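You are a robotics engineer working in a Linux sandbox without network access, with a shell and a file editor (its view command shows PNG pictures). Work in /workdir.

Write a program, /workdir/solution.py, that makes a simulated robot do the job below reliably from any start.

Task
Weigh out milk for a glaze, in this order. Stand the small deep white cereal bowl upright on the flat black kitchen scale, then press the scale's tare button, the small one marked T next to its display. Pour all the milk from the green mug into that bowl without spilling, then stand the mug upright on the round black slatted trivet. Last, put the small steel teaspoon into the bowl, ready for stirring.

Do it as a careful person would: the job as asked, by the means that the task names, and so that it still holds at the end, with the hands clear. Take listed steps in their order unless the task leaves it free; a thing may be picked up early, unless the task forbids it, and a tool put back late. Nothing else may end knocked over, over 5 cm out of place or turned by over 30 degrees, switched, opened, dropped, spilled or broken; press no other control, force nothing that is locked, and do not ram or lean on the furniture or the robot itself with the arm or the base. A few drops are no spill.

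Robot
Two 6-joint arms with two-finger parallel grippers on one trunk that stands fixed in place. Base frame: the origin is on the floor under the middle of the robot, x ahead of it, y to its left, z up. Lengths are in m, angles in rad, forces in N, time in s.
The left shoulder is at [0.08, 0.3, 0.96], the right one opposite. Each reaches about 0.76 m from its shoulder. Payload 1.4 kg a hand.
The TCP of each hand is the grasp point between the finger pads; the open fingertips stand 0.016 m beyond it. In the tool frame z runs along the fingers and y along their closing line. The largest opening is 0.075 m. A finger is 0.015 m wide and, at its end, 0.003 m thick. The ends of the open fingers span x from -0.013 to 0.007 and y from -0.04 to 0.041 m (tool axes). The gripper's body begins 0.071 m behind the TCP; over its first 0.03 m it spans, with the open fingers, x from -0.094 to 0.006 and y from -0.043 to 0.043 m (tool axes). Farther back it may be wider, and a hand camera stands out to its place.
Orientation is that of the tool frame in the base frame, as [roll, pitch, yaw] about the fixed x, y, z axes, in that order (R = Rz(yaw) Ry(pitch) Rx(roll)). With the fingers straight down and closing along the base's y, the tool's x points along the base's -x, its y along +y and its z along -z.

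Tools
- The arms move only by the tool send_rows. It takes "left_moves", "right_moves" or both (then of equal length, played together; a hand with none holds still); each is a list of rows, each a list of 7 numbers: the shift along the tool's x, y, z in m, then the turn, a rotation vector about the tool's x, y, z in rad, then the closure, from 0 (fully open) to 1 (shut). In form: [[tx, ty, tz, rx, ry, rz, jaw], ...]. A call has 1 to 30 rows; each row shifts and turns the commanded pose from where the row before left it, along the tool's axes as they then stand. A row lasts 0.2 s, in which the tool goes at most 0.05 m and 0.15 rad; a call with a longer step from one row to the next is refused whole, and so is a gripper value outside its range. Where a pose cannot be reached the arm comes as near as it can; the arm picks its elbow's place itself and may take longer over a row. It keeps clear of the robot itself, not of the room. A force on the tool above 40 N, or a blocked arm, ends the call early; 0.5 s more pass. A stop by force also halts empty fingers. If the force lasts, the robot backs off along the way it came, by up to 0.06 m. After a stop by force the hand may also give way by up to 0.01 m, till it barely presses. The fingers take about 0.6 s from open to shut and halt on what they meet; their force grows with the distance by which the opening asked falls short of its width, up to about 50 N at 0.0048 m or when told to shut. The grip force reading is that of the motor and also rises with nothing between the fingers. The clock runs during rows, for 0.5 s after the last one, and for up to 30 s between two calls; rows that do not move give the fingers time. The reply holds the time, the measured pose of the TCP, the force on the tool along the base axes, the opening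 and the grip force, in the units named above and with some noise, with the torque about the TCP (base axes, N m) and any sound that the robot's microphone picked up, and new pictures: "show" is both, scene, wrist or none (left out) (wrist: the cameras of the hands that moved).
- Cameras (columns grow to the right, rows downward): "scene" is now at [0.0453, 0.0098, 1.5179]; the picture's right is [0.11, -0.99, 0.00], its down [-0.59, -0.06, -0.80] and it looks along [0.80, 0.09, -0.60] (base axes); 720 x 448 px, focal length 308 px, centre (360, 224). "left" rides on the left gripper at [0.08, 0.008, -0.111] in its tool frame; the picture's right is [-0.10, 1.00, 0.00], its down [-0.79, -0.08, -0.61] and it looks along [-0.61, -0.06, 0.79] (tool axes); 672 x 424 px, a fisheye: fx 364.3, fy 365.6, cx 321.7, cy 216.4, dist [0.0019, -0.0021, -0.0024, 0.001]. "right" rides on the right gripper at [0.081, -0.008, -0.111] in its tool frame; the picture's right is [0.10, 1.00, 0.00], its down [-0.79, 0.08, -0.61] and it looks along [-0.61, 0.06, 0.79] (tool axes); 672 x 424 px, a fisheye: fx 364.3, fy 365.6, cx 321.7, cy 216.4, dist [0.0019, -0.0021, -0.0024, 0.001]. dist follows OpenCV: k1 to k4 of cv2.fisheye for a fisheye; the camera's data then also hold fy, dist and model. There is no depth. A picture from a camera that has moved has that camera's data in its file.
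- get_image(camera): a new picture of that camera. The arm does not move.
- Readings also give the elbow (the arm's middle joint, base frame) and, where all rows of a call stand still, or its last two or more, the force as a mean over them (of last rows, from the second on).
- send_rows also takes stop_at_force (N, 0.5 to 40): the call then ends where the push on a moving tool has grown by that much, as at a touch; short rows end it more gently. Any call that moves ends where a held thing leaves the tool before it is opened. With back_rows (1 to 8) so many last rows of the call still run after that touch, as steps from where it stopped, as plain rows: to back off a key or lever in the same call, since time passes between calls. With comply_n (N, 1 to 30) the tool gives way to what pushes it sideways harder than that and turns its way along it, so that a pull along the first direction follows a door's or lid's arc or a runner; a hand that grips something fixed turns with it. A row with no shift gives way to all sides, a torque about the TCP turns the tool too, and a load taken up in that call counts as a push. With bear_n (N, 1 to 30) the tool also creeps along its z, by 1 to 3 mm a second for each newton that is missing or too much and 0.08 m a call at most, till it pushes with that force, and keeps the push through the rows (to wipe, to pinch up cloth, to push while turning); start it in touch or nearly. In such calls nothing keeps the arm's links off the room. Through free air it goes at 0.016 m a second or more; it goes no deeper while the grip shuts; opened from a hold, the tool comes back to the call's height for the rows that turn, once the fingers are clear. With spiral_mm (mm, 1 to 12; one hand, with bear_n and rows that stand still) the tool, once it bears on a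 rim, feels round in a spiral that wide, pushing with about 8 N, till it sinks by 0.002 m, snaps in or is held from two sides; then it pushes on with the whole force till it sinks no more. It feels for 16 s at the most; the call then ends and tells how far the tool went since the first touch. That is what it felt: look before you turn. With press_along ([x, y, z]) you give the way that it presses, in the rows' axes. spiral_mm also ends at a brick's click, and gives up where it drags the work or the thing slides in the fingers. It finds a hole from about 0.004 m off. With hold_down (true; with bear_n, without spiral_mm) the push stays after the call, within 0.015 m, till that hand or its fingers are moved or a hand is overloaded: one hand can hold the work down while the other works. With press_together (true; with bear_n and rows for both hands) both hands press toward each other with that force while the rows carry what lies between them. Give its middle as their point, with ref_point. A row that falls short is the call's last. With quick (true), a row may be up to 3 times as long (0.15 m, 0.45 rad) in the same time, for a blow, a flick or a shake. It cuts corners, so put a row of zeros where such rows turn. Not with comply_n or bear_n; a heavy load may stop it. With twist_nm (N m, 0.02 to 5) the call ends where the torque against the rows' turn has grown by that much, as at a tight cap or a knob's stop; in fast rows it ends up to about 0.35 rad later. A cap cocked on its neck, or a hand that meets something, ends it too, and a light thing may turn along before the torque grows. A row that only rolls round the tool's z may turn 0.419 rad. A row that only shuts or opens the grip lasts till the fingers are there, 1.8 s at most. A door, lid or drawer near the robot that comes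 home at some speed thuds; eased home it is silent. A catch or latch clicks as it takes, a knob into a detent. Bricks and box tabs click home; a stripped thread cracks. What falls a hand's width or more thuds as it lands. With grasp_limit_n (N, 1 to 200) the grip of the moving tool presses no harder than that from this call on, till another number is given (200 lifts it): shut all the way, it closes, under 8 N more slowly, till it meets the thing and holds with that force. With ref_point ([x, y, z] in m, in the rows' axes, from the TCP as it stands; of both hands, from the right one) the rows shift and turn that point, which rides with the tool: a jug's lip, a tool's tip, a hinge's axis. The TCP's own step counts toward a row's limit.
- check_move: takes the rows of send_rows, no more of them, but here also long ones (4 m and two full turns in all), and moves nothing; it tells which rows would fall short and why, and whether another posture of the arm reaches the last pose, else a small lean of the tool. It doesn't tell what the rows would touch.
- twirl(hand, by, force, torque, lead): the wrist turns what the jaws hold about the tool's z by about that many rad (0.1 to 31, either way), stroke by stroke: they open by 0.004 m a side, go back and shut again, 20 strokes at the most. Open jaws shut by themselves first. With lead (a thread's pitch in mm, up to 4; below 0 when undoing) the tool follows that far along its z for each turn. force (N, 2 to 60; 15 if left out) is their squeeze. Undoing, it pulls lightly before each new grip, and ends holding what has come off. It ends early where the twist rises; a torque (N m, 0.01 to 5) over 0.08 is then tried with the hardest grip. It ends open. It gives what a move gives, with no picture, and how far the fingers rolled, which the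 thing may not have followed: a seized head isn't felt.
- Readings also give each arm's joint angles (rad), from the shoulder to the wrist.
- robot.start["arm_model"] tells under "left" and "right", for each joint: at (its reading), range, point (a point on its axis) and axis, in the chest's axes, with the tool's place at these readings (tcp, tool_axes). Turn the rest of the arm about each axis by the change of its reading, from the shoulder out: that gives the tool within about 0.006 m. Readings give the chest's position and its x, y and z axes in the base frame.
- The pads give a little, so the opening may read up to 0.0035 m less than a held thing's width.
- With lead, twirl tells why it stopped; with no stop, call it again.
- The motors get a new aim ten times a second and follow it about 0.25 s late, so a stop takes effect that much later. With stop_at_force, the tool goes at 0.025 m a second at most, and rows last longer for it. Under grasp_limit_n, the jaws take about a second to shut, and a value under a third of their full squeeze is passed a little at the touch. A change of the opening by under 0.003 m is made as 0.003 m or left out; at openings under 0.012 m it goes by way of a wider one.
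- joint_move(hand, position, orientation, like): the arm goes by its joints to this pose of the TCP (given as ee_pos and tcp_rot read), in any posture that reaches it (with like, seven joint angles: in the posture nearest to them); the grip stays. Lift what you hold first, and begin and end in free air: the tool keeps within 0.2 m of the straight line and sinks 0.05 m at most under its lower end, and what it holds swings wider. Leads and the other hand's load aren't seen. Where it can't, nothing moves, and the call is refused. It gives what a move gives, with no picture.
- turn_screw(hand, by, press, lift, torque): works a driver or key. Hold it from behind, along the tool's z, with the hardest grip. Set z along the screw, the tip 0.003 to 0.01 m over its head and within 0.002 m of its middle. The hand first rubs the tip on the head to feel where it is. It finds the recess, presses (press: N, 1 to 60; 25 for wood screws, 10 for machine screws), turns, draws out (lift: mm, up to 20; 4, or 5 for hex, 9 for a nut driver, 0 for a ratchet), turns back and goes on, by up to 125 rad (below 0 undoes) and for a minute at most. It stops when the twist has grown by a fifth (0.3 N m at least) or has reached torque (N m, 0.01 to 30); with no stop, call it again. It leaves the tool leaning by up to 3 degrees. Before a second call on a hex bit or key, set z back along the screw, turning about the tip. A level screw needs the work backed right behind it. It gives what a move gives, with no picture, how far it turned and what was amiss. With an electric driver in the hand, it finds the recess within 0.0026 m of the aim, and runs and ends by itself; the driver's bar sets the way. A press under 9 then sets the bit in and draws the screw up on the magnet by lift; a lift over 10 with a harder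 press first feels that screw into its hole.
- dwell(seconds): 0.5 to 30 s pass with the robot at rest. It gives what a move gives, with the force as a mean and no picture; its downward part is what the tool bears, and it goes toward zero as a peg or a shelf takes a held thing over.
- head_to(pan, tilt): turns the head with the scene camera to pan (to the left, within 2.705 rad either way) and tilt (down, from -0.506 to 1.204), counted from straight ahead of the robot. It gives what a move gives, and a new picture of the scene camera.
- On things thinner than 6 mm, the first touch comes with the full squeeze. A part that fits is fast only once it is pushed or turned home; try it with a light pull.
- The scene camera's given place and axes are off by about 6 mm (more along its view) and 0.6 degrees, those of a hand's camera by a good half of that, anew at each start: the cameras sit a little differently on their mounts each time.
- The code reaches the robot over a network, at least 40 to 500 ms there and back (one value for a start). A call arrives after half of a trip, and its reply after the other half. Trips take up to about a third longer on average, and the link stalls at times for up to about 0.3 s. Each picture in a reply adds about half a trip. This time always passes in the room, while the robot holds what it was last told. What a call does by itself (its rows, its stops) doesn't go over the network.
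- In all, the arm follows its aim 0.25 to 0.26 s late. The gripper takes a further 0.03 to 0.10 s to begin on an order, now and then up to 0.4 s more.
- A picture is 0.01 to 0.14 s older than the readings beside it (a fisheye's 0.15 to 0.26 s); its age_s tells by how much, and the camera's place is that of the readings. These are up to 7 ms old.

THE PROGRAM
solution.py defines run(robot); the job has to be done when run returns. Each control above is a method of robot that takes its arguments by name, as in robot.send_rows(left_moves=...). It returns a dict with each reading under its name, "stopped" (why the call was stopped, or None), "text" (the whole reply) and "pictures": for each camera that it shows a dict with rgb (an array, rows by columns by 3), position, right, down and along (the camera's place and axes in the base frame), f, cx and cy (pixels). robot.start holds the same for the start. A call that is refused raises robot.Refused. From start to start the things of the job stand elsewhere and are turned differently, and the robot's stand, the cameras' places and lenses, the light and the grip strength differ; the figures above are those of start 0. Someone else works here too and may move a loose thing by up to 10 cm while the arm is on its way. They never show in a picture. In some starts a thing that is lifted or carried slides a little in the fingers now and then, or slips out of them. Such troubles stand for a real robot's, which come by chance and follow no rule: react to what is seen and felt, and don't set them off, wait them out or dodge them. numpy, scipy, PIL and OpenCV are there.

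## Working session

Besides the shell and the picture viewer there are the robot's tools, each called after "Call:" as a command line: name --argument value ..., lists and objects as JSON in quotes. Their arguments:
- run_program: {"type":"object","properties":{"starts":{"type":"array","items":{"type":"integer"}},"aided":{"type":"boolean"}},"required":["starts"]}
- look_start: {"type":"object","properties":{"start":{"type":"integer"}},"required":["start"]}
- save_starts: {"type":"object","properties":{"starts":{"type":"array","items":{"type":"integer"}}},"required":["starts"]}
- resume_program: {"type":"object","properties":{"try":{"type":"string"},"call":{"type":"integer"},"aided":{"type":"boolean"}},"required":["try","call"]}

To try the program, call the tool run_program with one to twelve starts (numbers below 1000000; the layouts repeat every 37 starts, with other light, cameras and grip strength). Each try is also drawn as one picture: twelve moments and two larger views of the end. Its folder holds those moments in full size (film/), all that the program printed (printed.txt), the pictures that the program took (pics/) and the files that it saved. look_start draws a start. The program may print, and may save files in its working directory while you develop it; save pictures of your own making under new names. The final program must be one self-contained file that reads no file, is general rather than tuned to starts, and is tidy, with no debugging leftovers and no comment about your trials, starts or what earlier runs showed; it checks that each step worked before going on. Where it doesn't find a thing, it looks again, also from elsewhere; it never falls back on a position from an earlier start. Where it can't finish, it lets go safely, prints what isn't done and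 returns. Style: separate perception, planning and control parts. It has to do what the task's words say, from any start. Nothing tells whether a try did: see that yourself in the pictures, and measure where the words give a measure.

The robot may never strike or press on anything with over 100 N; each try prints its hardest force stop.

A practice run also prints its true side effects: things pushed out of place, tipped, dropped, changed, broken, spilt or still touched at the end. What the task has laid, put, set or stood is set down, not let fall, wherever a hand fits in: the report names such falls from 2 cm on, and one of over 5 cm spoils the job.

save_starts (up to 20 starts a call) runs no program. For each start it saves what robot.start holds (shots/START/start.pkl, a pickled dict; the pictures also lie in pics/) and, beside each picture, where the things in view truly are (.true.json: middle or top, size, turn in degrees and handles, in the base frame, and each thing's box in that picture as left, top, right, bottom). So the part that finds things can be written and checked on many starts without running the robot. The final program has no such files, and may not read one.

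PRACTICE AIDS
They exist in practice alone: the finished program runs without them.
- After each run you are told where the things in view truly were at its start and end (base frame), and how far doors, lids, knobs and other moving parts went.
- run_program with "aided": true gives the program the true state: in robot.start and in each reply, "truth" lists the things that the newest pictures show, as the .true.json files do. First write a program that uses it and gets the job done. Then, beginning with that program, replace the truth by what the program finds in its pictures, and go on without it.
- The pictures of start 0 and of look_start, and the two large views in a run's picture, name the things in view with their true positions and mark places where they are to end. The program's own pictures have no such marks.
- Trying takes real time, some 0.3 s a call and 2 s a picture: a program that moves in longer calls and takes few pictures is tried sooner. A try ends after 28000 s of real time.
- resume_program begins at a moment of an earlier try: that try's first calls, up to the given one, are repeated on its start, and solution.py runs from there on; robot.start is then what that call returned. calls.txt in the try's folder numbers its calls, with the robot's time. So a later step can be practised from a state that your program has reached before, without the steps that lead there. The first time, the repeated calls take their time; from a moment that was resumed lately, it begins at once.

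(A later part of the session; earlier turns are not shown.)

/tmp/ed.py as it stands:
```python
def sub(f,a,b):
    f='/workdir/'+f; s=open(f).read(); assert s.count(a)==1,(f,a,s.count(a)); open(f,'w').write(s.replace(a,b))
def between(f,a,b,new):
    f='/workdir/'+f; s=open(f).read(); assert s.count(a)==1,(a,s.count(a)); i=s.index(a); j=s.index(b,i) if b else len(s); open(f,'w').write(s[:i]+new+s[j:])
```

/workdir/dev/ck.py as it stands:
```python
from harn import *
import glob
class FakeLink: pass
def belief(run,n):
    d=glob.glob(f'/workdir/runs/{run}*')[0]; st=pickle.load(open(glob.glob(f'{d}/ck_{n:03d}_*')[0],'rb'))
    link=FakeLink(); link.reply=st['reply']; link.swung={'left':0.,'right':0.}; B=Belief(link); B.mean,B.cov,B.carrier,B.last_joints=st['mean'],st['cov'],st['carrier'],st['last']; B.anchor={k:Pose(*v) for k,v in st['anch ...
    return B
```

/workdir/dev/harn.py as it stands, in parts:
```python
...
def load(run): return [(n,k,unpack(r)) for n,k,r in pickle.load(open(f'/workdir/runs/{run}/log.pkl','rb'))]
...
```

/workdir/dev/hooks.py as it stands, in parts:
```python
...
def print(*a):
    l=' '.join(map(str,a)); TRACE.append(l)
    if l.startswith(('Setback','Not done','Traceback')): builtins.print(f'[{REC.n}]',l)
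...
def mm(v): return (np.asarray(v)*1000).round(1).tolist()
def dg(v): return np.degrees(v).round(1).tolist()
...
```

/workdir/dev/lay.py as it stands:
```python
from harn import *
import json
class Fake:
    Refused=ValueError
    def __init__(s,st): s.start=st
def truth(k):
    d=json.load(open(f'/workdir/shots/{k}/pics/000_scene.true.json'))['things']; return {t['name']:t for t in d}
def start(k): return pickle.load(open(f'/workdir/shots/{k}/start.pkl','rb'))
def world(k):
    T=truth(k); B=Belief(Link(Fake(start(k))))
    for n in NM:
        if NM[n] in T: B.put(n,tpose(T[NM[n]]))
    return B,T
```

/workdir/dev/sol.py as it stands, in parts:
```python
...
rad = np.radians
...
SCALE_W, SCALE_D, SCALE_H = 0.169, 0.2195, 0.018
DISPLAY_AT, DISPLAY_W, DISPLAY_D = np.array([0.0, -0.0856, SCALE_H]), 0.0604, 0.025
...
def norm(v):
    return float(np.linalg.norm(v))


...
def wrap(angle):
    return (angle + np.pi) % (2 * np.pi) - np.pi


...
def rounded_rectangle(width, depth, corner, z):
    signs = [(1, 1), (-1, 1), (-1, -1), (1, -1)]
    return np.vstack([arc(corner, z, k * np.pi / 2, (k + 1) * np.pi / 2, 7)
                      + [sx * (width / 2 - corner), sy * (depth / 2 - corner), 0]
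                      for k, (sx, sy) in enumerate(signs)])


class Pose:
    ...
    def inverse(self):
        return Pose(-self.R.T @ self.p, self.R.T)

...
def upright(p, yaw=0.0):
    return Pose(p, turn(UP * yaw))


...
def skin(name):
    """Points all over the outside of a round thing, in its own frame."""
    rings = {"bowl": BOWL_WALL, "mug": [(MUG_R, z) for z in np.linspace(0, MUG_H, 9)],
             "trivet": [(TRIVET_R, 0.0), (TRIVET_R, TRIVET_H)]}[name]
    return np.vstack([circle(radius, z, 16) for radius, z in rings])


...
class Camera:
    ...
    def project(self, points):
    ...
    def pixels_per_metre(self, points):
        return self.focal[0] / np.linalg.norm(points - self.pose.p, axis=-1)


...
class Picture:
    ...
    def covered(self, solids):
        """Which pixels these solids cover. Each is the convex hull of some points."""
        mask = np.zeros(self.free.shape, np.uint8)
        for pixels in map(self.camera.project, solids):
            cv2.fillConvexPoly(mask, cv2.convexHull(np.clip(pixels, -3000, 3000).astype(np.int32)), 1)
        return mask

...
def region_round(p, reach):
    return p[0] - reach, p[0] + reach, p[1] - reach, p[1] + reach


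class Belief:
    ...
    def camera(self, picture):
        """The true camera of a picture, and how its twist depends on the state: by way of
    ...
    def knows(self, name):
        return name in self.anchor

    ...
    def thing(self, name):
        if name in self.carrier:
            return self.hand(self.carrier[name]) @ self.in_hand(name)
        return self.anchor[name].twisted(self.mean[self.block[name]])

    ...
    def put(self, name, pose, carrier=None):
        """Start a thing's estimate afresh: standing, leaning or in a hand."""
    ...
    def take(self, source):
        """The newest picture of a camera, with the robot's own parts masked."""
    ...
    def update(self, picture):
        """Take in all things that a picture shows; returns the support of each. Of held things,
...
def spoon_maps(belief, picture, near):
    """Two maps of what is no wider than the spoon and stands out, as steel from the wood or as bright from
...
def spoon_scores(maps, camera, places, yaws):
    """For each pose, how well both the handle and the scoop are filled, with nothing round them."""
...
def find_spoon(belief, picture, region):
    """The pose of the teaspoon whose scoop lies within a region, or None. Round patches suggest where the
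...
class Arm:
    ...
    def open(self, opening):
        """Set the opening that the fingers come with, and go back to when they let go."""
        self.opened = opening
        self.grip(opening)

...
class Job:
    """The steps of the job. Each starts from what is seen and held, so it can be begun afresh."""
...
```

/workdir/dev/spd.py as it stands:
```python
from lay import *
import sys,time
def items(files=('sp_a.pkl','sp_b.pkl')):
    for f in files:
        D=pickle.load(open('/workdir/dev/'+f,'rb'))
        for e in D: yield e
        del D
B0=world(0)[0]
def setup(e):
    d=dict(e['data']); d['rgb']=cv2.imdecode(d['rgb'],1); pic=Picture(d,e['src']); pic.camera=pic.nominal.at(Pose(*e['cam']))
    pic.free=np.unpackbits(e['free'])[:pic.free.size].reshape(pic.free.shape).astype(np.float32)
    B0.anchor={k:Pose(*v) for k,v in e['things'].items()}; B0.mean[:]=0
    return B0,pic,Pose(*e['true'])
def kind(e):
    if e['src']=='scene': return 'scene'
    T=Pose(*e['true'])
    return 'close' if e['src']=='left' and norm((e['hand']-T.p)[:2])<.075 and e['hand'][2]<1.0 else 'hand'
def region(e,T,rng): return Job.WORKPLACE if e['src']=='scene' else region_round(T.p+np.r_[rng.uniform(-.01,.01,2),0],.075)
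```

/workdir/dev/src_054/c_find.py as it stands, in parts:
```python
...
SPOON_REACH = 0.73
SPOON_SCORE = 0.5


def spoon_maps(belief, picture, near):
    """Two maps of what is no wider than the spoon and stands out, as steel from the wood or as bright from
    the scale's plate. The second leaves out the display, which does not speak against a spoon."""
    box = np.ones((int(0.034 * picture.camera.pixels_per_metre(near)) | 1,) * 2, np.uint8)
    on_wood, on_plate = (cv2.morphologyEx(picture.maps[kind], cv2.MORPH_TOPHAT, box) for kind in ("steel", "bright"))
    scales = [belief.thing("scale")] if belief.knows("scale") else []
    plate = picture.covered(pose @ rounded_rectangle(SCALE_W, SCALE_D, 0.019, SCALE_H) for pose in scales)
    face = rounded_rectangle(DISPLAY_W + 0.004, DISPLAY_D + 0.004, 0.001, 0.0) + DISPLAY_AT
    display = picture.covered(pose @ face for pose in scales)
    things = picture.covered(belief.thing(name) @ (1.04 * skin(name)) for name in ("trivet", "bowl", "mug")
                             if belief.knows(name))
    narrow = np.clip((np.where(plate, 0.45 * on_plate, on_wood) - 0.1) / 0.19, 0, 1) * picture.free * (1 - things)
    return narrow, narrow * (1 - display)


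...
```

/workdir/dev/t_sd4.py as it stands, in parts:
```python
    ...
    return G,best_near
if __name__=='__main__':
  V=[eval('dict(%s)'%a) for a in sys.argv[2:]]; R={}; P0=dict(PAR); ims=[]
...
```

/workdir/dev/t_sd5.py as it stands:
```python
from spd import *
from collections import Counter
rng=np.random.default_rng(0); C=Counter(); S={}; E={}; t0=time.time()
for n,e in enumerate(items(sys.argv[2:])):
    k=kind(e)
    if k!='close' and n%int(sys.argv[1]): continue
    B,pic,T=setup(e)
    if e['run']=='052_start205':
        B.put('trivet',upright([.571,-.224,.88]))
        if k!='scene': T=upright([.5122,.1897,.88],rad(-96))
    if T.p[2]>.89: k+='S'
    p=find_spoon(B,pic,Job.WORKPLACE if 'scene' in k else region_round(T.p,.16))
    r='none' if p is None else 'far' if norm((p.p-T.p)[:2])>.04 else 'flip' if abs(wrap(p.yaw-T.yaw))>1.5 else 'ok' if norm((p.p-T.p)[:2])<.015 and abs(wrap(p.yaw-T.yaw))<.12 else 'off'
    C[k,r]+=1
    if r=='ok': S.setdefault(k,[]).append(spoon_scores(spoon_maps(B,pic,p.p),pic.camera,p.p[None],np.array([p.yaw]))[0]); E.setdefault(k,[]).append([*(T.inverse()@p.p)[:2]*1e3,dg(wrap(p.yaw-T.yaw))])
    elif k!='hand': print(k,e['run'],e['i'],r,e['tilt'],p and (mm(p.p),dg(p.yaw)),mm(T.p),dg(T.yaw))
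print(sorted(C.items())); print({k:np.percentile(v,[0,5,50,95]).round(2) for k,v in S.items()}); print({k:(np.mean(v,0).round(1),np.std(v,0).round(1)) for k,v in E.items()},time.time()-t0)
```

```bash
cd /workdir; grep -l "left the tool" runs/*/printed.txt runs/*/trace.txt 2>/dev/null | cut -d/ -f2 | sort -u | while read r; do echo "== $r"; f=runs/$r/trace.txt; [ -f $f ] || f=runs/$r/printed.txt; grep -B3 "left the tool" $f | grep -v "^Setback\|lag " | cut -c1-150 | head -8; done
```

```text
== 005_start4
#7 t14.2  r [ 0.723 -0.134  0.973] e[-1.6 -2.8  5.7] r[ 0.2 -0.3 -0.7] F[-12.6, -4.0, -1.3] op0.0751 ff0.1 sl0.034 
    fixed to [ 1.1 -2.1  4.4]
    * {'name': 'mug', 'centre': [0.759, -0.159, 0.927], 'yaw': -77.0, 'tilt': 0, 'foot_top_z': [0.88, 0.975]}
#11 t19.1  r [ 0.723 -0.129  0.963] e[ 0.2 -4.  11.5] r[-0.2 -0.9 -0.7] F[5.2, 2.4, 0.4] op0.0493 ff0.7 sl0.034 stopped in row 1 (right hand): the hel
    > stopped in row 1 (right hand): the held thing left the tool; the commanded pose is now the measured one
== 011_start14
   tip before axis 21.1
  T 12 grip [0.734, -0.111, 0.928] yaw 8.0 tilt 0 [0.88, 0.975] {}
    #13> stopped in row 8 (right hand): the held thing left the tool; the commanded pose is now the measured one
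--
   tip before axis 18.1
  T 33 grip [0.736, -0.111, 0.928] yaw 6.0 tilt 0 [0.88, 0.975] {}
    #35> stopped in row 1 (right hand): the held thing left the tool; the commanded pose is now the measured one
--
== 012_start14
look 28  innov [-0.  -0.   0.3] [ 0.8 -3.3 -0.7] {'s': 0.86, 'b': 0.6, 'm': 0.89, 't': None}
  T 32 pre [0.7, -0.109, 0.927] yaw 33.0 tilt 0 [0.88, 0.975] {}
   tip before axis 18.3
    #33> stopped in row 2 (right hand): the held thing left the tool; the commanded pose is now the measured one
--
   tip before axis 15.5
  T 68 grip [0.688, -0.104, 0.928] yaw 55.0 tilt 4 [0.877, 0.98] {}
    #69> stopped in row 5 (right hand): the held thing left the tool; the commanded pose is now the measured one
== 018_start0
[ 72   144]    right {'mug': 0.89} hand [0.7, -1.2, -0.5] 0.2 | scale [-10.5, 10.1] 1.4 bowl [-8.6, 9.2] mug [-5.7, 8.3] 2.1 trivet [-6.2, 10.6] spoon
[ 75   149]    -> pitch 22.0 off [-2.4, -1.5, 0.3] 0.7
      #76> stopped in row 1 (right hand): the held thing left the tool; the commanded pose is now the measured one
--
[ 92   191]    right {'mug': 0.85} hand [-1.0, 0.5, -0.2] 0.1 | scale [-10.4, 10.0] 1.3 bowl [-8.6, 9.2] mug [-5.3, 8.8] -0.1 trivet [-6.1, 10.6] spoo
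[ 95   195]    right {'mug': 0.89} hand [0.2, -1.7, 0.3] 0.1 | scale [-10.7, 9.2] 1.3 bowl [-8.9, 8.4] mug [-5.8, 7.7] 0.9 trivet [-6.6, 9.8] spoon [-
[ 98   200]    -> pitch 22.0 off [-0.8, -1.3, 1.1] 0.9
      #99> stopped in row 2 (right hand): the held thing left the tool; the commanded pose is now the measured one
== 028_start31
[ 61   106]   right {'mug': 0.81} hand [-1.1, 1.2, 1.2] 0.2 | scale [-2.3, 3.9] 0.8 bowl [-1.5, 3.7] mug [0.2, 3.5] -1.7 trivet [1.7, 3.4] spoon [-6.6
[ 64   109]   right {'mug': 0.7} hand [1.0, -1.1, -1.6] 0.3 | scale [-2.2, 4.1] 0.8 bowl [-1.4, 3.9] mug [0.6, 3.8] -1.7 trivet [2.3, 3.5] spoon [-6.6
[ 67   113]   -> pitch 27.0 off [1.0, -1.7, -1.1] 0.6
      #71> stopped in row 1 (right hand): the held thing left the tool; the commanded pose is now the measured one
--
[151   241]   -> opening 13.9 weight 4.6
[152   241] right {'mug': 0.96} hand [-0.0, 0.0, 0.0] 0.0 | scale [-2.8, 2.0] 0.7 bowl [-2.5, 2.0] mug* [1.2, 1.8, 2.1] tilt 2.1 trivet [0.4, 1.9] spo
[153   241] scene {'scale': 0.74, 'bowl': 0.95} | scale [-2.8, 2.1] 0.7 bowl [-2.5, 2.0] mug* [1.2, 1.8, 2.1] tilt 2.1 trivet [0.4, 1.9] spoon [-6.6, 
== 039_start15
[ 48   102]   true (22, 0.875)
[ 48   102]   -> opening 7.0 weight 0.0
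[ 48   102] plan_spoon_rest pitch 54.0 slope 39.5 (1.0s)
      #50> stopped in row 12 (left hand): the held thing left the tool; the commanded pose is now the measured one
== 039_start31
[ 23    44]  lift left spoon 0.0
[ 23    44]   tip in spoon frame [-13.5, -0.2, 5.4] force [7.0, -3.7, 0.7] 0
[ 24    46]   grip 0.0 -> 6.4
      #25> stopped in row 9 (left hand): the held thing left the tool; the commanded pose is now the measured one
== 041_start36
[ 39    80]   true (74, 0.872)
[ 39    80]   -> opening 1.1 weight 0.0
[ 39    80] plan_spoon_rest pitch 24.0 slope 46.7 (1.3s)
      #40> stopped in row 30 (left hand): the held thing left the tool; the commanded pose is now the measured one
== 043_start45
[ 22    34]  -> pitch 43.2 off [-1.1, 0.6, -0.1] 0.2
[ 22    34] lift left bowl 3.0
[ 23    35]  grip 0.0 -> 10.3
      #24> stopped in row 11 (left hand): the held thing left the tool; the commanded pose is now the measured one
--
[ 56    85]  left {'scale': 0.94, 'mug': 0.64} hand [-0.0, -0.0, -0.8] 0.2 | scale [9.8, -1.4] -0.4 bowl* [10.8, 2.9, -3.5] tilt 1.0 mug [10.5, -1.3] 
[ 57    85]  scene {'scale': 0.84, 'trivet': 0.98, 'mug': 0.88} | scale [9.7, -1.6] -0.4 bowl* [10.7, 2.8, -3.5] tilt 1.0 mug [10.3, -1.5] 168.5 trive
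[ 57    85]  plan_set_down pitch 44.7 lean 0.0 slide 0.0 (0.0s)
== 046_start64
[138   240]   true (16, 0.911)
[138   240]   -> opening 5.0 weight 0.0
[138   240] plan_spoon_rest pitch 42.0 slope 41.0 (1.2s)
      #139> stopped in row 7 (left hand): the held thing left the tool; the commanded pose is now the measured one
== 048_start44
[144   291]   true (2, 0.92)
[144   291]   -> opening 4.5 weight 0.0
[144   291] plan_spoon_rest pitch 42.0 slope 41.2 (1.0s)
      #145> stopped in row 11 (left hand): the held thing left the tool; the commanded pose is now the measured one
== 048_start71
[154   275]    -> pitch 13.0 off [-4.0, -1.9, 1.5] 3.8
[155   277]   grip 0.0 -> 4.6
      #157> stopped in row 5 (right hand): the held thing left the tool; the commanded pose is now the measured one
== 051_start108
[121   262]  slide right mug [679.1, -62.0, 879.9]
[122   265]   grip 0.0 -> 4.2
      #124> stopped in row 27 (right hand): the held thing left the tool; the commanded pose is now the measured one
== 052_start207
== 055_start219
[268   512]   true None
[268   512]   -> opening 4.8 weight 0.0
[268   512] plan_spoon_rest pitch 30.0 slope 56.9 (3.2s)
      #269> stopped in row 7 (left hand): the held thing left the tool; the commanded pose is now the measured one
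```

```bash
cd /workdir; python - <<'P'
import cv2,numpy as np
ims=[cv2.imread(f'runs/055_start221/ov_{n}.jpg') for n in (195,196,197,201)]
ims=[cv2.resize(i,(720,448)) for i in ims]
cv2.imwrite('/tmp/m.png',np.vstack([np.hstack(ims[:2]),np.hstack(ims[2:])]))
P
```

```text
(no output)
```

View /tmp/m.png

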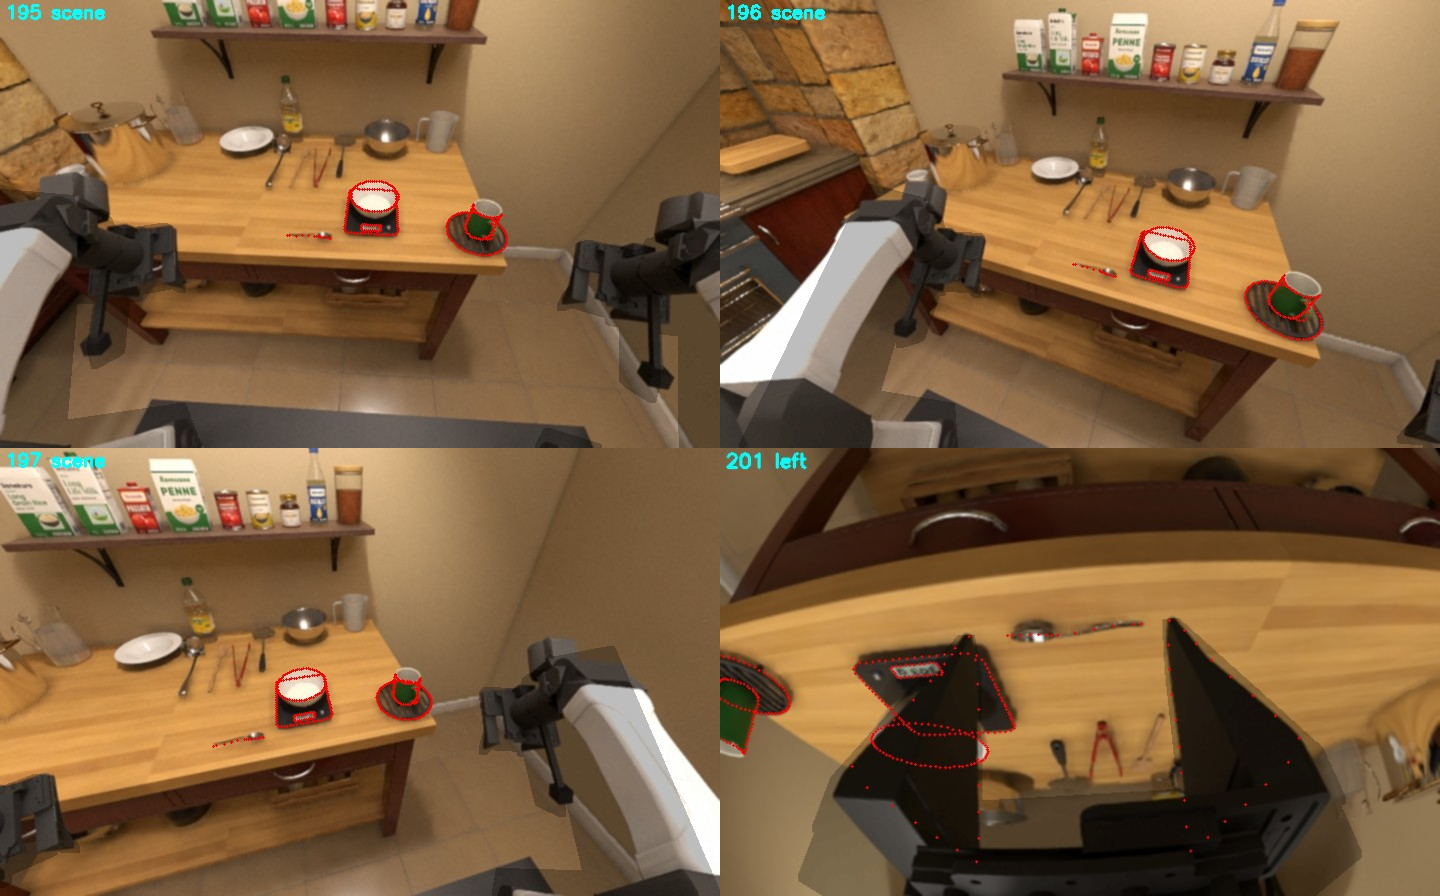

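```bash
cd /workdir/dev; grep "locate spoon" ../runs/055_*/trace.txt | awk '{print $1,$(NF-1)}' | sed 's/.*start//; s/\/trace.txt:\[[0-9]*//' | tr '\n' ';'; cat > t_sd8.py <<'P'
from ck import *
import sys
run=sys.argv[1]; B=belief(run,int(sys.argv[2])); L=load(run); out=[]
for i in map(int,sys.argv[3:]):
    for j in range(i+1): 
        if L[j][0]!='refused': B.link.reply={**B.link.reply,**L[j][2]}
    src=list(L[i][2]['pictures'])[0]; pic=B.take(src); B.update(pic); T=B.thing('spoon')
    m=spoon_maps(B,pic,T.p); find_spoon.__globals__['SPOON_SCORE']=0.0; P=find_spoon(B,pic,region_round(T.p,.1))
    print(i,mm(P.p),dg(P.yaw),spoon_scores(m,pic.camera,P.p[None],np.array([P.yaw])))
    u=pic.camera.project(P.p).astype(int); r=int(.1*pic.camera.pixels_per_metre(P.p))
    def crop(im): 
        im=cv2.copyMakeBorder(im,r,r,r,r,0); return cv2.resize(im[u[1]+r//2:u[1]+r+r//2,u[0]:u[0]+2*r],(500,250),interpolation=cv2.INTER_NEAREST)
    s=pic.maps['steel']; s=np.clip((s-np.median(s[u[1]-r:u[1]+r,u[0]-r:u[0]+r]))*300+60,0,255).astype(np.uint8)
    out.append(np.hstack([crop(L[i][2]['pictures'][src]['rgb'][...,::-1]),crop(cv2.cvtColor(s,8)),crop(cv2.cvtColor((m[0]*255).astype(np.uint8),8))]))
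cv2.imwrite('/tmp/m.png',np.vstack(out))
P
OMP_NUM_THREADS=1 python t_sd8.py 055_start221 194 195 196 197 201
```

```text
210 0.80;210 0.82;210 0.98;211 0.98;211 0.98;211 False;211 False;211 False;211 0.90;211 0.79;212 0.97;212 0.96;212 0.81;213 0.96;213 0.97;213 False;213 0.62;213 0.84;214 0.92;214 0.93;214 0.79;215 0.96;215 0.94;215 0.90;216 0.94;216 0.97;216 0.86;217 0.84;217 0.82;217 0.75;218 0.92;218 0.93;218 0.84;219 0.95;219 0.97;219 0.97;219 0.62;219 0.62;219 0.63;219 0.61;219 0.61;219 0.62;219 0.61;219 0.62;220 0.83;220 0.83;220 0.95;221 0.81;221 False;221 False;221 False;221 False;221 False;221 False;221 0.53;221 0.84;195 [608.2 176.8 880. ] -91.0 [0.47083637]
196 [608.  175.8 880. ] -92.0 [0.3989187]
197 [610.1 177.8 880. ] -93.0 [0.4705342]
201 [609.1 181.4 880. ] -92.5 [0.5343276]
```

View /tmp/m.png

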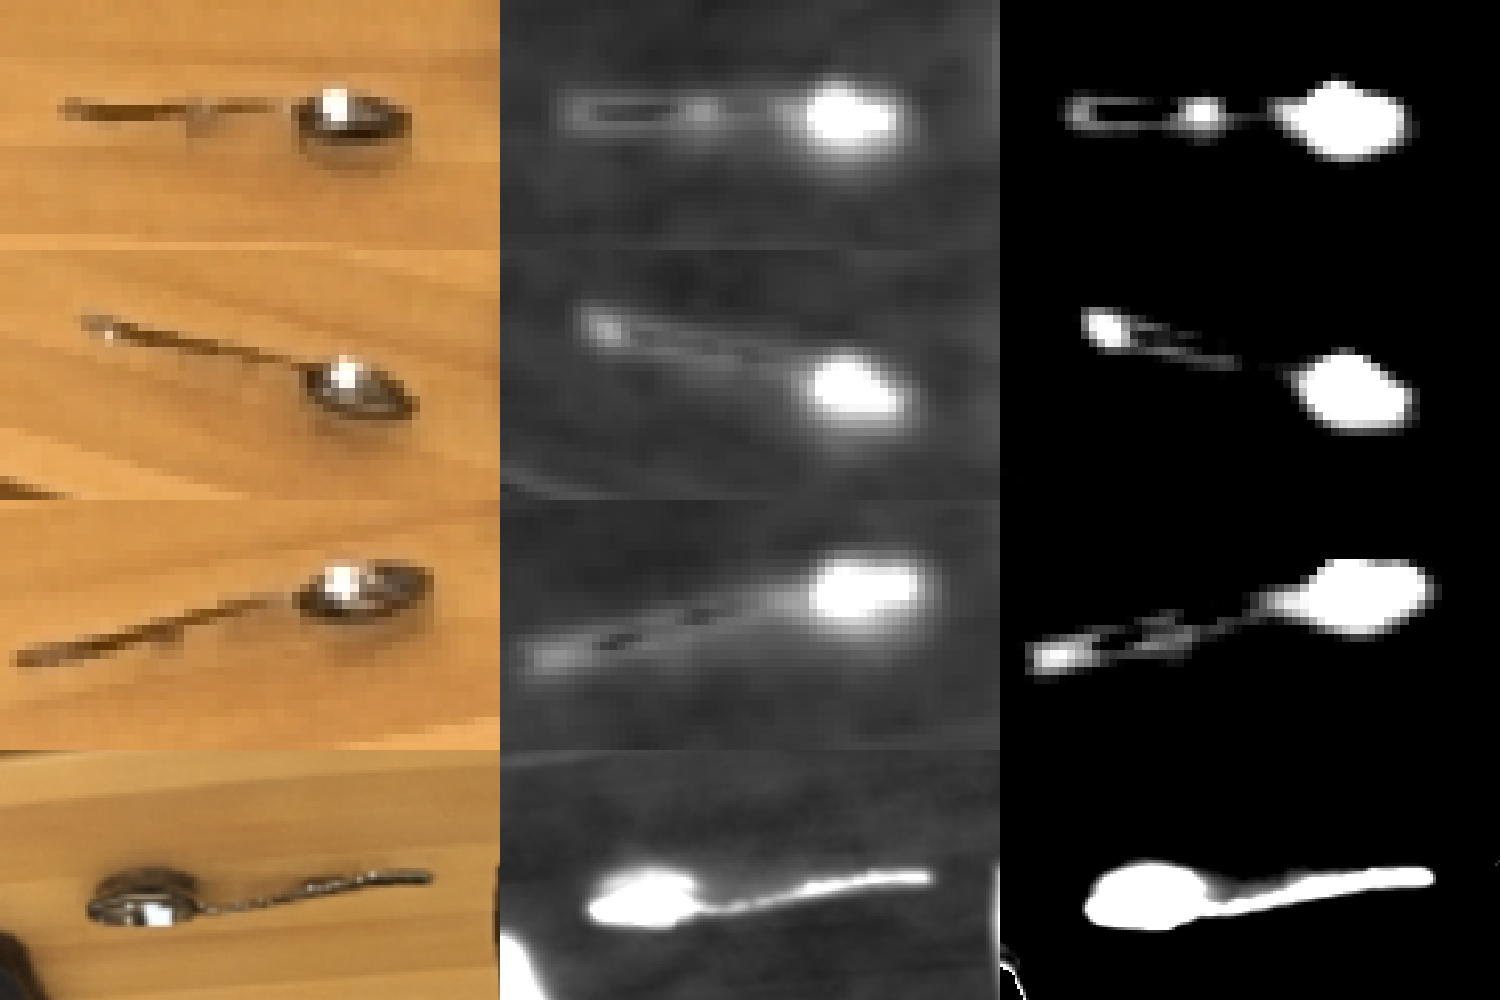

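```bash
cd /workdir/dev; python - <<'P'
from ed import *
between('src/c_find.py','    """Two maps of what is no wider','    scales = [belief','''    """Two maps of what is no wider than the spoon and stands out: as grey or dark from the wood, or as bright
    from the scale's plate. The second leaves out the display, which does not speak against a spoon."""
    box = np.ones((int(0.034 * picture.camera.pixels_per_metre(near)) | 1,) * 2, np.uint8)
    steel, dark, bright = (cv2.morphologyEx(picture.maps[kind], cv2.MORPH_TOPHAT, box)
                           for kind in ("steel", "dark", "bright"))
''')
sub('src/c_find.py','''    narrow = np.clip((np.where(plate, 0.45 * on_plate, on_wood) - 0.1) / 0.19, 0, 1) * picture.free * (1 - things)
''','''    contrast = np.where(plate, 0.45 * bright, np.maximum(steel, dark))
    narrow = np.clip((contrast - 0.1) / 0.19, 0, 1) * picture.free * (1 - things)
''')
P
bash mk.sh; export OMP_NUM_THREADS=1; python t_sd8.py 055_start221 194 195 196 197 201;  (timeout 550 python t_sd5.py 1 sp_c.pkl sp_a.pkl > /tmp/a.txt &  timeout 550 python t_sd5.py 1 sp_b.pkl > /tmp/b.txt; wait); cat /tmp/a.txt /tmp/b.txt
```

```text
195 [610.1 177.3 880. ] -94.0 [0.610716]
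196 [610.3 182.4 880. ] -94.0 [0.5152787]
197 [611.7 179.4 880. ] -94.0 [0.5963576]
201 [609.1 181.4 880. ] -92.5 [0.5343276]
sceneS 052_start207 223 far 0 (array([ 470. , -533.4,  880. ]), np.float64(151.5)) [567.  10. 898.] 119.0
sceneS 052_start207 233 far 0 (array([ 473.3, -534.7,  880. ]), np.float64(151.5)) [567.  10. 898.] 119.0
closeS 052_start207 239 off 0 (array([570.8,  -1.3, 898. ]), np.float64(130.5)) [567.  10. 898.] 119.0
sceneS 052_start207 249 far 0 (array([ 470.8, -532.4,  880. ]), np.float64(152.0)) [567.  10. 898.] 119.0
sceneS 052_start207 258 far 0 (array([ 474.9, -534.5,  880. ]), np.float64(152.0)) [567.  10. 898.] 119.0
closeS 052_start207 267 off 0 (array([571.4,  -3.3, 898. ]), np.float64(132.0)) [567.  10. 898.] 119.0
sceneS 052_start207 274 far 0 (array([ 470.2, -530.8,  880. ]), np.float64(152.0)) [567.  10. 898.] 119.0
sceneS 052_start207 283 far 0 (array([ 470.2, -530.8,  880. ]), np.float64(152.0)) [567.  10. 898.] 119.0
scene 036_start36 15 far 0 (array([420.6, 292.4, 880. ]), np.float64(-96.5)) [611. 185. 880.] -93.0
scene 036_start36 16 far 0 (array([419.8, 292.5, 880. ]), np.float64(-95.5)) [611. 185. 880.] -93.0
close 039_start15 39 none 0 None [540. 226. 880.] 85.0
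scene 039_start15 61 none 176 None [599. 225. 877.] 63.0
scene 039_start15 68 none 176 None [599. 225. 877.] 63.0
scene 039_start15 69 none 176 None [599. 225. 877.] 63.0
scene 039_start15 70 none 176 None [599. 225. 877.] 63.0
close 039_start2 31 none 0 None [540. 130. 880.] 90.0
scene 041_start36 51 far 176 (array([425.2, 295.1, 880. ]), np.float64(-98.0)) [756. 233. 877.] 169.0
scene 041_start36 58 far 176 (array([423.2, 297.1, 880. ]), np.float64(-98.0)) [756. 233. 877.] 169.0
scene 041_start36 66 far 176 (array([422.4, 295.2, 880. ]), np.float64(-97.0)) [756. 233. 877.] 169.0
scene 041_start36 73 far 176 (array([421.4, 298.4, 880. ]), np.float64(-99.0)) [756. 233. 877.] 169.0
scene 041_start36 81 far 176 (array([421.6, 295.3, 880. ]), np.float64(-96.0)) [756. 233. 877.] 169.0
scene 041_start36 82 far 176 (array([421.6, 295.3, 880. ]), np.float64(-96.0)) [756. 233. 877.] 169.0
close 043_start42 39 none 0 None [523. 107. 880.] -77.0
scene 043_start43 34 off 0 (array([563. , 207.1, 880. ]), np.float64(94.0)) [555. 220. 880.] 95.0
scene 043_start43 51 off 0 (array([564.3, 206.4, 880. ]), np.float64(94.0)) [555. 220. 880.] 95.0
close 045_start50 139 none 0 None [527. 148. 880.] 77.0
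[(('close', 'none'), 4), (('close', 'ok'), 44), (('closeS', 'off'), 2), (('hand', 'far'), 8), (('hand', 'none'), 47), (('hand', 'off'), 5), (('hand', 'ok'), 70), (('scene', 'far'), 8), (('scene', 'none'), 4), (('scene', 'off'), 2), (('scene', 'ok'), 310), (('sceneS', 'far'), 6)]
{'close': array([0.5 , 0.54, 0.78, 0.91]), 'scene': array([0.57, 0.74, 0.91, 0.97]), 'hand': array([0.51, 0.53, 0.75, 0.88])}
{'close': (array([1. , 0.6, 0. ]), array([4.7, 3.7, 1. ])), 'scene': (array([ 1.6,  0.4, -0.3]), array([3.9, 4.3, 0.9])), 'hand': (array([ 0.2, -0.7, -0.4]), array([6.1, 4.2, 1.3]))} 167.20848035812378
close 048_start70 184 none 0 None [559. 180. 880.] 90.0
close 048_start71 328 none 0 None [556. 180. 880.] 90.0
close 049_start44 12 none 18 None [611. 307. 876.] -153.0
close 050_start72 43 none 5 None [543. 264. 879.] 57.0
close 051_start108 268 none 0 None [556. 180. 880.] 90.0
[(('close', 'none'), 5), (('close', 'ok'), 24), (('hand', 'far'), 21), (('hand', 'none'), 45), (('hand', 'off'), 7), (('hand', 'ok'), 100), (('scene', 'ok'), 376)]
{'scene': array([0.61, 0.74, 0.9 , 0.96]), 'hand': array([0.5 , 0.53, 0.72, 0.91]), 'close': array([0.51, 0.57, 0.75, 0.84])}
{'scene': (array([ 0.6, -1.1, -0.1]), array([3. , 3.4, 1.1])), 'hand': (array([ 1.1, -1. , -0.6]), array([6. , 4.2, 1.7])), 'close': (array([ 1.1, -1.2,  0.1]), array([2.8, 2.6, 1.2]))} 189.22198247909546
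```

```bash
cd /workdir/dev; python - <<'P'
from ed import *
sub('src/c_find.py','np.maximum(steel, dark))','np.maximum(steel, KD * dark))')
sub('src/c_find.py','SPOON_SCORE = 0.5\n','SPOON_SCORE = 0.5\nKD = 1.0\n')
P
bash mk.sh; cat > t_sd9.py <<'P'
from spd import *
G=find_spoon.__globals__; G['SPOON_SCORE']=-1; R={}
def sc(B,pic,p): return -1 if p is None else spoon_scores(spoon_maps(B,pic,p.p),pic.camera,p.p[None],np.array([p.yaw]))[0]
seen={}
for n,e in enumerate(items(sys.argv[2:])):
    k=kind(e)
    if k=='hand' or e['tilt']>100: continue
    seen[e['run'],k]=seen.get((e['run'],k),0)+1
    if k=='scene' and seen[e['run'],k]%3!=1: continue
    B,pic,T=setup(e)
    if e['run']=='052_start205':
        B.put('trivet',upright([.571,-.224,.88]))
        if k!='scene': T=upright([.5122,.1897,.88],rad(-96))
    free=pic.free.copy()
    for kd in (0,.6,.8):
        G['KD']=kd; pic.free=free
        p=find_spoon(B,pic,region_round(T.p,.075)); t=sc(B,pic,p) if p and norm((p.p-T.p)[:2])<.025 and abs(wrap(p.yaw-T.yaw))<.3 else -1
        pic.free=free*(1-pic.covered([T@rounded_rectangle(.16,.06,.01,0.005)]))
        f=find_spoon(B,pic,Job.WORKPLACE if k=='scene' else region_round(T.p,.16))
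        R.setdefault((k,kd),[]).append((t,sc(B,pic,f),f is not None and f.p[2]>.89,e['run'],e['i'],f and mm(f.p)))
pickle.dump(R,open(sys.argv[1],'wb'))
P
export OMP_NUM_THREADS=1; (timeout 570 python t_sd9.py /tmp/ra.pkl sp_c.pkl sp_a.pkl &  timeout 570 python t_sd9.py /tmp/rb.pkl sp_b.pkl; wait); cat > t_sd9b.py <<'P'
import pickle,numpy as np
A,B=[pickle.load(open(f'/tmp/r{c}.pkl','rb')) for c in 'ab']
for k in sorted(A):
    r=A[k]+B[k]; t=np.array([x[0] for x in r]); fw=np.array([x[1] for x in r if not x[2]]); fp=np.array([x[1] for x in r if x[2]]+[0])
    print(k,len(r),'true',np.sort(t)[:10].round(2),'false wood',np.sort(fw)[::-1][:8].round(2),'plate',np.sort(fp)[::-1][:3].round(2))
    print('    ',[(x[3],x[4],round(x[1],2),x[5].round().tolist()) for x in sorted(r,key=lambda x:-x[1]) if not x[2]][:4])
P
python t_sd9b.py
```

```text
('close', 0) 79 true [0.61 0.63 0.64 0.66 0.66 0.68 0.68 0.69 0.69 0.69] false wood [0.64 0.44 0.43 0.39 0.38 0.37 0.37 0.34] plate [0.39 0.39 0.38]
     [('050_start72', 24, np.float32(0.64), [451.0, 376.0, 880.0]), ('039_start28', 17, np.float32(0.44), [379.0, 138.0, 880.0]), ('039_start2', 31, np.float32(0.43), [374.0, 137.0, 880.0]), ('051_start108', 268, np.float32(0.39), [713.0, 184.0, 880.0])]
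('close', 0.6) 79 true [0.46 0.56 0.58 0.59 0.62 0.63 0.63 0.64 0.66 0.67] false wood [0.56 0.48 0.43 0.42 0.41 0.4  0.37 0.37] plate [0.39 0.38 0.36]
     [('050_start72', 24, np.float32(0.56), [450.0, 377.0, 880.0]), ('039_start28', 17, np.float32(0.48), [379.0, 138.0, 880.0]), ('039_start2', 31, np.float32(0.43), [374.0, 137.0, 880.0]), ('052_start207', 267, np.float32(0.42), [461.0, -43.0, 880.0])]
('close', 0.8) 79 true [0.44 0.44 0.51 0.52 0.53 0.54 0.55 0.57 0.6  0.6 ] false wood [0.53 0.48 0.47 0.45 0.42 0.41 0.39 0.39] plate [0.39 0.38 0.36]
     [('050_start72', 24, np.float32(0.53), [447.0, 382.0, 880.0]), ('039_start28', 17, np.float32(0.48), [379.0, 138.0, 880.0]), ('052_start207', 267, np.float32(0.47), [461.0, -41.0, 880.0]), ('039_start2', 31, np.float32(0.45), [372.0, 135.0, 880.0])]
('scene', 0) 261 true [0.42 0.46 0.56 0.56 0.56 0.57 0.57 0.58 0.58 0.58] false wood [0.55 0.53 0.52 0.52 0.52 0.52 0.51 0.5 ] plate [0.45 0.44 0.44]
     [('043_start43', 51, np.float32(0.55), [445.0, -1.0, 880.0]), ('045_start52', 133, np.float32(0.53), [410.0, 10.0, 880.0]), ('051_start108', 63, np.float32(0.52), [439.0, -70.0, 880.0]), ('043_start43', 124, np.float32(0.52), [446.0, 2.0, 880.0])]
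('scene', 0.6) 261 true [0.43 0.49 0.51 0.51 0.57 0.57 0.58 0.58 0.59 0.59] false wood [0.52 0.52 0.51 0.49 0.49 0.49 0.49 0.49] plate [0.45 0.45 0.44]
     [('051_start108', 63, np.float32(0.52), [439.0, -70.0, 880.0]), ('043_start43', 51, np.float32(0.52), [446.0, -3.0, 880.0]), ('051_start108', 264, np.float32(0.51), [443.0, -70.0, 880.0]), ('036_start36', 5, np.float32(0.49), [414.0, 301.0, 880.0])]
('scene', 0.8) 261 true [0.5  0.5  0.51 0.51 0.62 0.63 0.63 0.63 0.64 0.64] false wood [0.59 0.57 0.53 0.52 0.52 0.52 0.52 0.52] plate [0.46 0.45 0.45]
     [('052_start207', 223, np.float32(0.59), [473.0, -536.0, 880.0]), ('052_start207', 258, np.float32(0.57), [465.0, -528.0, 880.0]), ('049_start44', 9, np.float32(0.53), [462.0, -526.0, 880.0]), ('051_start108', 63, np.float32(0.52), [439.0, -70.0, 880.0])]
```

```bash
cd /workdir/dev; cat > t_sd10.py <<'P'
from spd import *
G=find_spoon.__globals__; G['SPOON_SCORE']=-1; R={}
PAR={}
def maps2(belief, picture, near):
    kd,ko,tol=PAR['v']
    box = np.ones((int(0.034 * picture.camera.pixels_per_metre(near)) | 1,) * 2, np.uint8)
    steel, dark, bright = (cv2.morphologyEx(picture.maps[kind], cv2.MORPH_TOPHAT, box) for kind in ("steel", "dark", "bright"))
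    scales = [belief.thing("scale")] if belief.knows("scale") else []
    plate = picture.covered(pose @ rounded_rectangle(SCALE_W, SCALE_D, 0.019, SCALE_H) for pose in scales)
    face = rounded_rectangle(DISPLAY_W + 0.004, DISPLAY_D + 0.004, 0.001, 0.0) + DISPLAY_AT
    display = picture.covered(pose @ face for pose in scales)
    things = picture.covered(belief.thing(name) @ (1.04 * skin(name)) for name in ("trivet", "bowl", "mug") if belief.knows(name))
    ground=picture.maps['steel']-steel
    wood=np.percentile(ground[picture.free>0],10)
    w=np.clip((wood+tol-ground)/.15,0,1)
    f=lambda c:np.clip((c-.1)/.19,0,1)*picture.free*(1-things)
    return f(np.where(plate,.45*bright,w*np.maximum(steel,kd*dark))), f(np.where(plate,.45*bright,np.maximum(steel,ko*dark)))*(1-display)
G['spoon_maps']=maps2
def sc(B,pic,p): return -1 if p is None else spoon_scores(maps2(B,pic,p.p),pic.camera,p.p[None],np.array([p.yaw]))[0]
seen={}
if __name__=='__main__':
  for n,e in enumerate(items(sys.argv[3:])):
    k=kind(e)
    if k=='hand' or e['tilt']>100: continue
    seen[e['run'],k]=seen.get((e['run'],k),0)+1
    if k=='scene' and seen[e['run'],k]%4!=1: continue
    B,pic,T=setup(e)
    if e['run']=='052_start205':
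        B.put('trivet',upright([.571,-.224,.88]))
        if k!='scene': T=upright([.5122,.1897,.88],rad(-96))
    free=pic.free.copy()
    for v in eval(sys.argv[2]):
        PAR['v']=v; pic.free=free
        p=find_spoon(B,pic,region_round(T.p,.075)); t=sc(B,pic,p) if p and norm((p.p-T.p)[:2])<.025 and abs(wrap(p.yaw-T.yaw))<.3 else -1
        pic.free=free*(1-pic.covered([T@rounded_rectangle(.16,.06,.01,0.005)]))
        f=find_spoon(B,pic,Job.WORKPLACE if k=='scene' else region_round(T.p,.16))
        R.setdefault((k,v),[]).append((t,sc(B,pic,f),f is not None and f.p[2]>.89,e['run'],e['i'],f and mm(f.p),p and T.inverse()@p.p))
  pickle.dump(R,open(sys.argv[1],'wb'))
P
export OMP_NUM_THREADS=1; V="[(0,0,.5),(1,0,.5),(1,0,.35),(1,.6,.5)]"; (timeout 570 python t_sd10.py /tmp/ra.pkl "$V" sp_c.pkl sp_a.pkl &  timeout 570 python t_sd10.py /tmp/rb.pkl "$V" sp_b.pkl; wait); cat >> t_sd9b.py <<'P'
    r0=A[k[0],sorted(A)[0][1]]+B[k[0],sorted(A)[0][1]]; d=np.array([x[6]-y[6] for x,y in zip(r,r0) if x[0]>0 and y[0]>0])*1e3; print('    shift',d.std(0).round(1),np.abs(d).max(0).round(1),[(x[3],x[4]) for x in sorted(r,key=lambda x:x[0])[:4]])
P
python t_sd9b.py
```

```text
AttributeError: 'NoneType' object has no attribute 'cos'

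The above exception was the direct cause of the following exception:

Traceback (most recent call last):
  File "/workdir/dev/t_sd10.py", line 36, in <module>
    f=find_spoon(B,pic,Job.WORKPLACE if k=='scene' else region_round(T.p,.16))
  File "/workdir/dev/sol.py", line 878, in find_spoon
    middle = centre - SCOOP_AT * heading(yaw)
                                 ~~~~~~~^^^^^
  File "/workdir/dev/sol.py", line 76, in heading
    return np.array([np.cos(angle), np.sin(angle), 0.0])
                     ~~~~~~^^^^^^^
TypeError: loop of ufunc does not support argument 0 of type NoneType which has no callable cos method
Traceback (most recent call last):
  File "/workdir/dev/t_sd9b.py", line 4, in <module>
    r=A[k]+B[k]; t=np.array([x[0] for x in r]); fw=np.array([x[1] for x in r if not x[2]]); fp=np.array([x[1] for x in r if x[2]]+[0])
           ~^^^
KeyError: ('close', 0)
```

```bash
cd /workdir/dev; sed -i "s/G\['SPOON_SCORE'\]=-1/G['SPOON_SCORE']=0.01/" t_sd10.py; export OMP_NUM_THREADS=1; V="[(0,0,.5),(1,0,.5),(1,0,.35),(1,.6,.5)]"; (timeout 570 python t_sd10.py /tmp/ra.pkl "$V" sp_c.pkl sp_a.pkl &  timeout 570 python t_sd10.py /tmp/rb.pkl "$V" sp_b.pkl; wait); sed -i 's/x\[5\].round().tolist())/x[5].round().tolist())/; s/if not x\[2\]\]\[:4\]/if not x[2] and x[5] is not None][:4]/' t_sd9b.py; python t_sd9b.py
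```

```text
('close', (0, 0, 0.5)) 79 true [-1.   -1.   -1.    0.34  0.38  0.38  0.41  0.41  0.42  0.45] false wood [0.64 0.34 0.31 0.27 0.26 0.25 0.24 0.24] plate [0.39 0.38 0.37]
     [('050_start72', 24, np.float32(0.64), [451.0, 376.0, 880.0]), ('052_start207', 267, np.float32(0.34), [451.0, 55.0, 880.0]), ('049_start44', 12, np.float32(0.31), [466.0, 492.0, 880.0]), ('042_start15', 16, np.float32(0.27), [581.0, 215.0, 880.0])]
    shift [0. 0. 0.] [0. 0. 0.] [('040_start31', 16), ('042_start14', 17), ('042_start15', 16), ('040_start22', 16)]
('close', (1, 0, 0.35)) 79 true [-1. -1. -1. -1. -1. -1. -1. -1. -1. -1.] false wood [0.76 0.51 0.36 0.35 0.34 0.31 0.29 0.27] plate [0.39 0.38 0.37]
     [('050_start72', 24, np.float32(0.76), [451.0, 381.0, 880.0]), ('052_start207', 267, np.float32(0.51), [461.0, -39.0, 880.0]), ('040_start36', 16, np.float32(0.36), [729.0, 160.0, 880.0]), ('040_start17', 17, np.float32(0.35), [599.0, 472.0, 880.0])]
    shift [2.7 0.6 0. ] [8.2 1.7 0. ] [('039_start14', 17), ('039_start15', 16), ('039_start15', 39), ('039_start2', 31)]
('close', (1, 0, 0.5)) 79 true [-1.   -1.   -1.    0.29  0.34  0.4   0.41  0.44  0.46  0.5 ] false wood [0.76 0.51 0.49 0.42 0.41 0.35 0.34 0.33] plate [0.39 0.38 0.37]
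     [('050_start72', 24, np.float32(0.76), [451.0, 381.0, 880.0]), ('052_start207', 267, np.float32(0.51), [461.0, -39.0, 880.0]), ('040_start36', 16, np.float32(0.49), [729.0, 162.0, 880.0]), ('036_start3', 22, np.float32(0.42), [723.0, 303.0, 880.0])]
    shift [2.4 0.7 0. ] [12.1  3.2  0. ] [('040_start31', 16), ('042_start14', 17), ('042_start15', 16), ('042_start22', 16)]
('close', (1, 0.6, 0.5)) 79 true [-1.   -1.   -1.    0.28  0.34  0.4   0.4   0.44  0.46  0.47] false wood [0.65 0.51 0.44 0.42 0.41 0.35 0.34 0.33] plate [0.39 0.38 0.36]
     [('050_start72', 24, np.float32(0.65), [448.0, 377.0, 880.0]), ('052_start207', 267, np.float32(0.51), [461.0, -39.0, 880.0]), ('040_start36', 16, np.float32(0.44), [729.0, 162.0, 880.0]), ('036_start3', 22, np.float32(0.42), [723.0, 304.0, 880.0])]
    shift [2.6 0.9 0. ] [12.8  4.1  0. ] [('040_start31', 16), ('042_start14', 17), ('042_start15', 16), ('042_start22', 16)]
('scene', (0, 0, 0.5)) 206 true [0.42 0.46 0.54 0.54 0.57 0.57 0.58 0.58 0.58 0.6 ] false wood [0.43 0.42 0.41 0.4  0.23 0.21 0.19] plate [0.45 0.45 0.45]
     [('043_start43', 5, np.float32(0.43), [720.0, -67.0, 880.0]), ('048_start68', 5, np.float32(0.42), [702.0, -186.0, 880.0]), ('039_start31', 5, np.float32(0.41), [704.0, -189.0, 880.0]), ('040_start31', 5, np.float32(0.4), [704.0, -188.0, 880.0])]
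    shift [0. 0. 0.] [0. 0. 0.] [('046_start57', 120), ('040_start17', 5), ('045_start48', 70), ('043_start73', 137)]
('scene', (1, 0, 0.35)) 206 true [-1.    0.38  0.42  0.57  0.57  0.57  0.61  0.63  0.69  0.7 ] false wood [0.55 0.45 0.42 0.41 0.4  0.37 0.37 0.37] plate [0.45 0.45 0.45]
     [('048_start74', 5, np.float32(0.55), [653.0, 339.0, 880.0]), ('043_start43', 5, np.float32(0.45), [722.0, -67.0, 880.0]), ('051_start62', 5, np.float32(0.42), [711.0, 271.0, 880.0]), ('039_start31', 5, np.float32(0.41), [704.0, -189.0, 880.0])]
    shift [1.5 0.5 0. ] [7.9 2.2 0. ] [('046_start61', 44), ('046_start62', 44), ('046_start64', 157), ('052_start207', 274)]
('scene', (1, 0, 0.5)) 206 true [-1.    0.58  0.58  0.61  0.7   0.71  0.71  0.72  0.73  0.73] false wood [0.73 0.73 0.72 0.72 0.71 0.71 0.7  0.7 ] plate [0.45 0.45 0.45]
     [('048_start74', 5, np.float32(0.73), [654.0, 364.0, 880.0]), ('045_start50', 5, np.float32(0.73), [599.0, 310.0, 880.0]), ('036_start3', 5, np.float32(0.72), [656.0, 315.0, 880.0]), ('051_start82', 5, np.float32(0.72), [644.0, 322.0, 880.0])]
    shift [1.3 0.5 0. ] [7.9 2.2 0. ] [('040_start17', 5), ('052_start207', 274), ('052_start207', 223), ('046_start57', 120)]
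('scene', (1, 0.6, 0.5)) 206 true [0.51 0.51 0.57 0.61 0.7  0.71 0.71 0.72 0.73 0.73] false wood [0.63 0.63 0.63 0.61 0.6  0.59 0.59 0.58] plate [0.45 0.45 0.44]
     [('048_start74', 5, np.float32(0.63), [654.0, 367.0, 880.0]), ('036_start3', 5, np.float32(0.63), [659.0, 320.0, 880.0]), ('051_start56', 5, np.float32(0.63), [621.0, 395.0, 880.0]), ('043_start73', 5, np.float32(0.61), [701.0, 277.0, 880.0])]
    shift [1.4 0.5 0. ] [7.9 2.2 0. ] [('052_start207', 274), ('052_start207', 223), ('040_start17', 5), ('046_start57', 120)]
```

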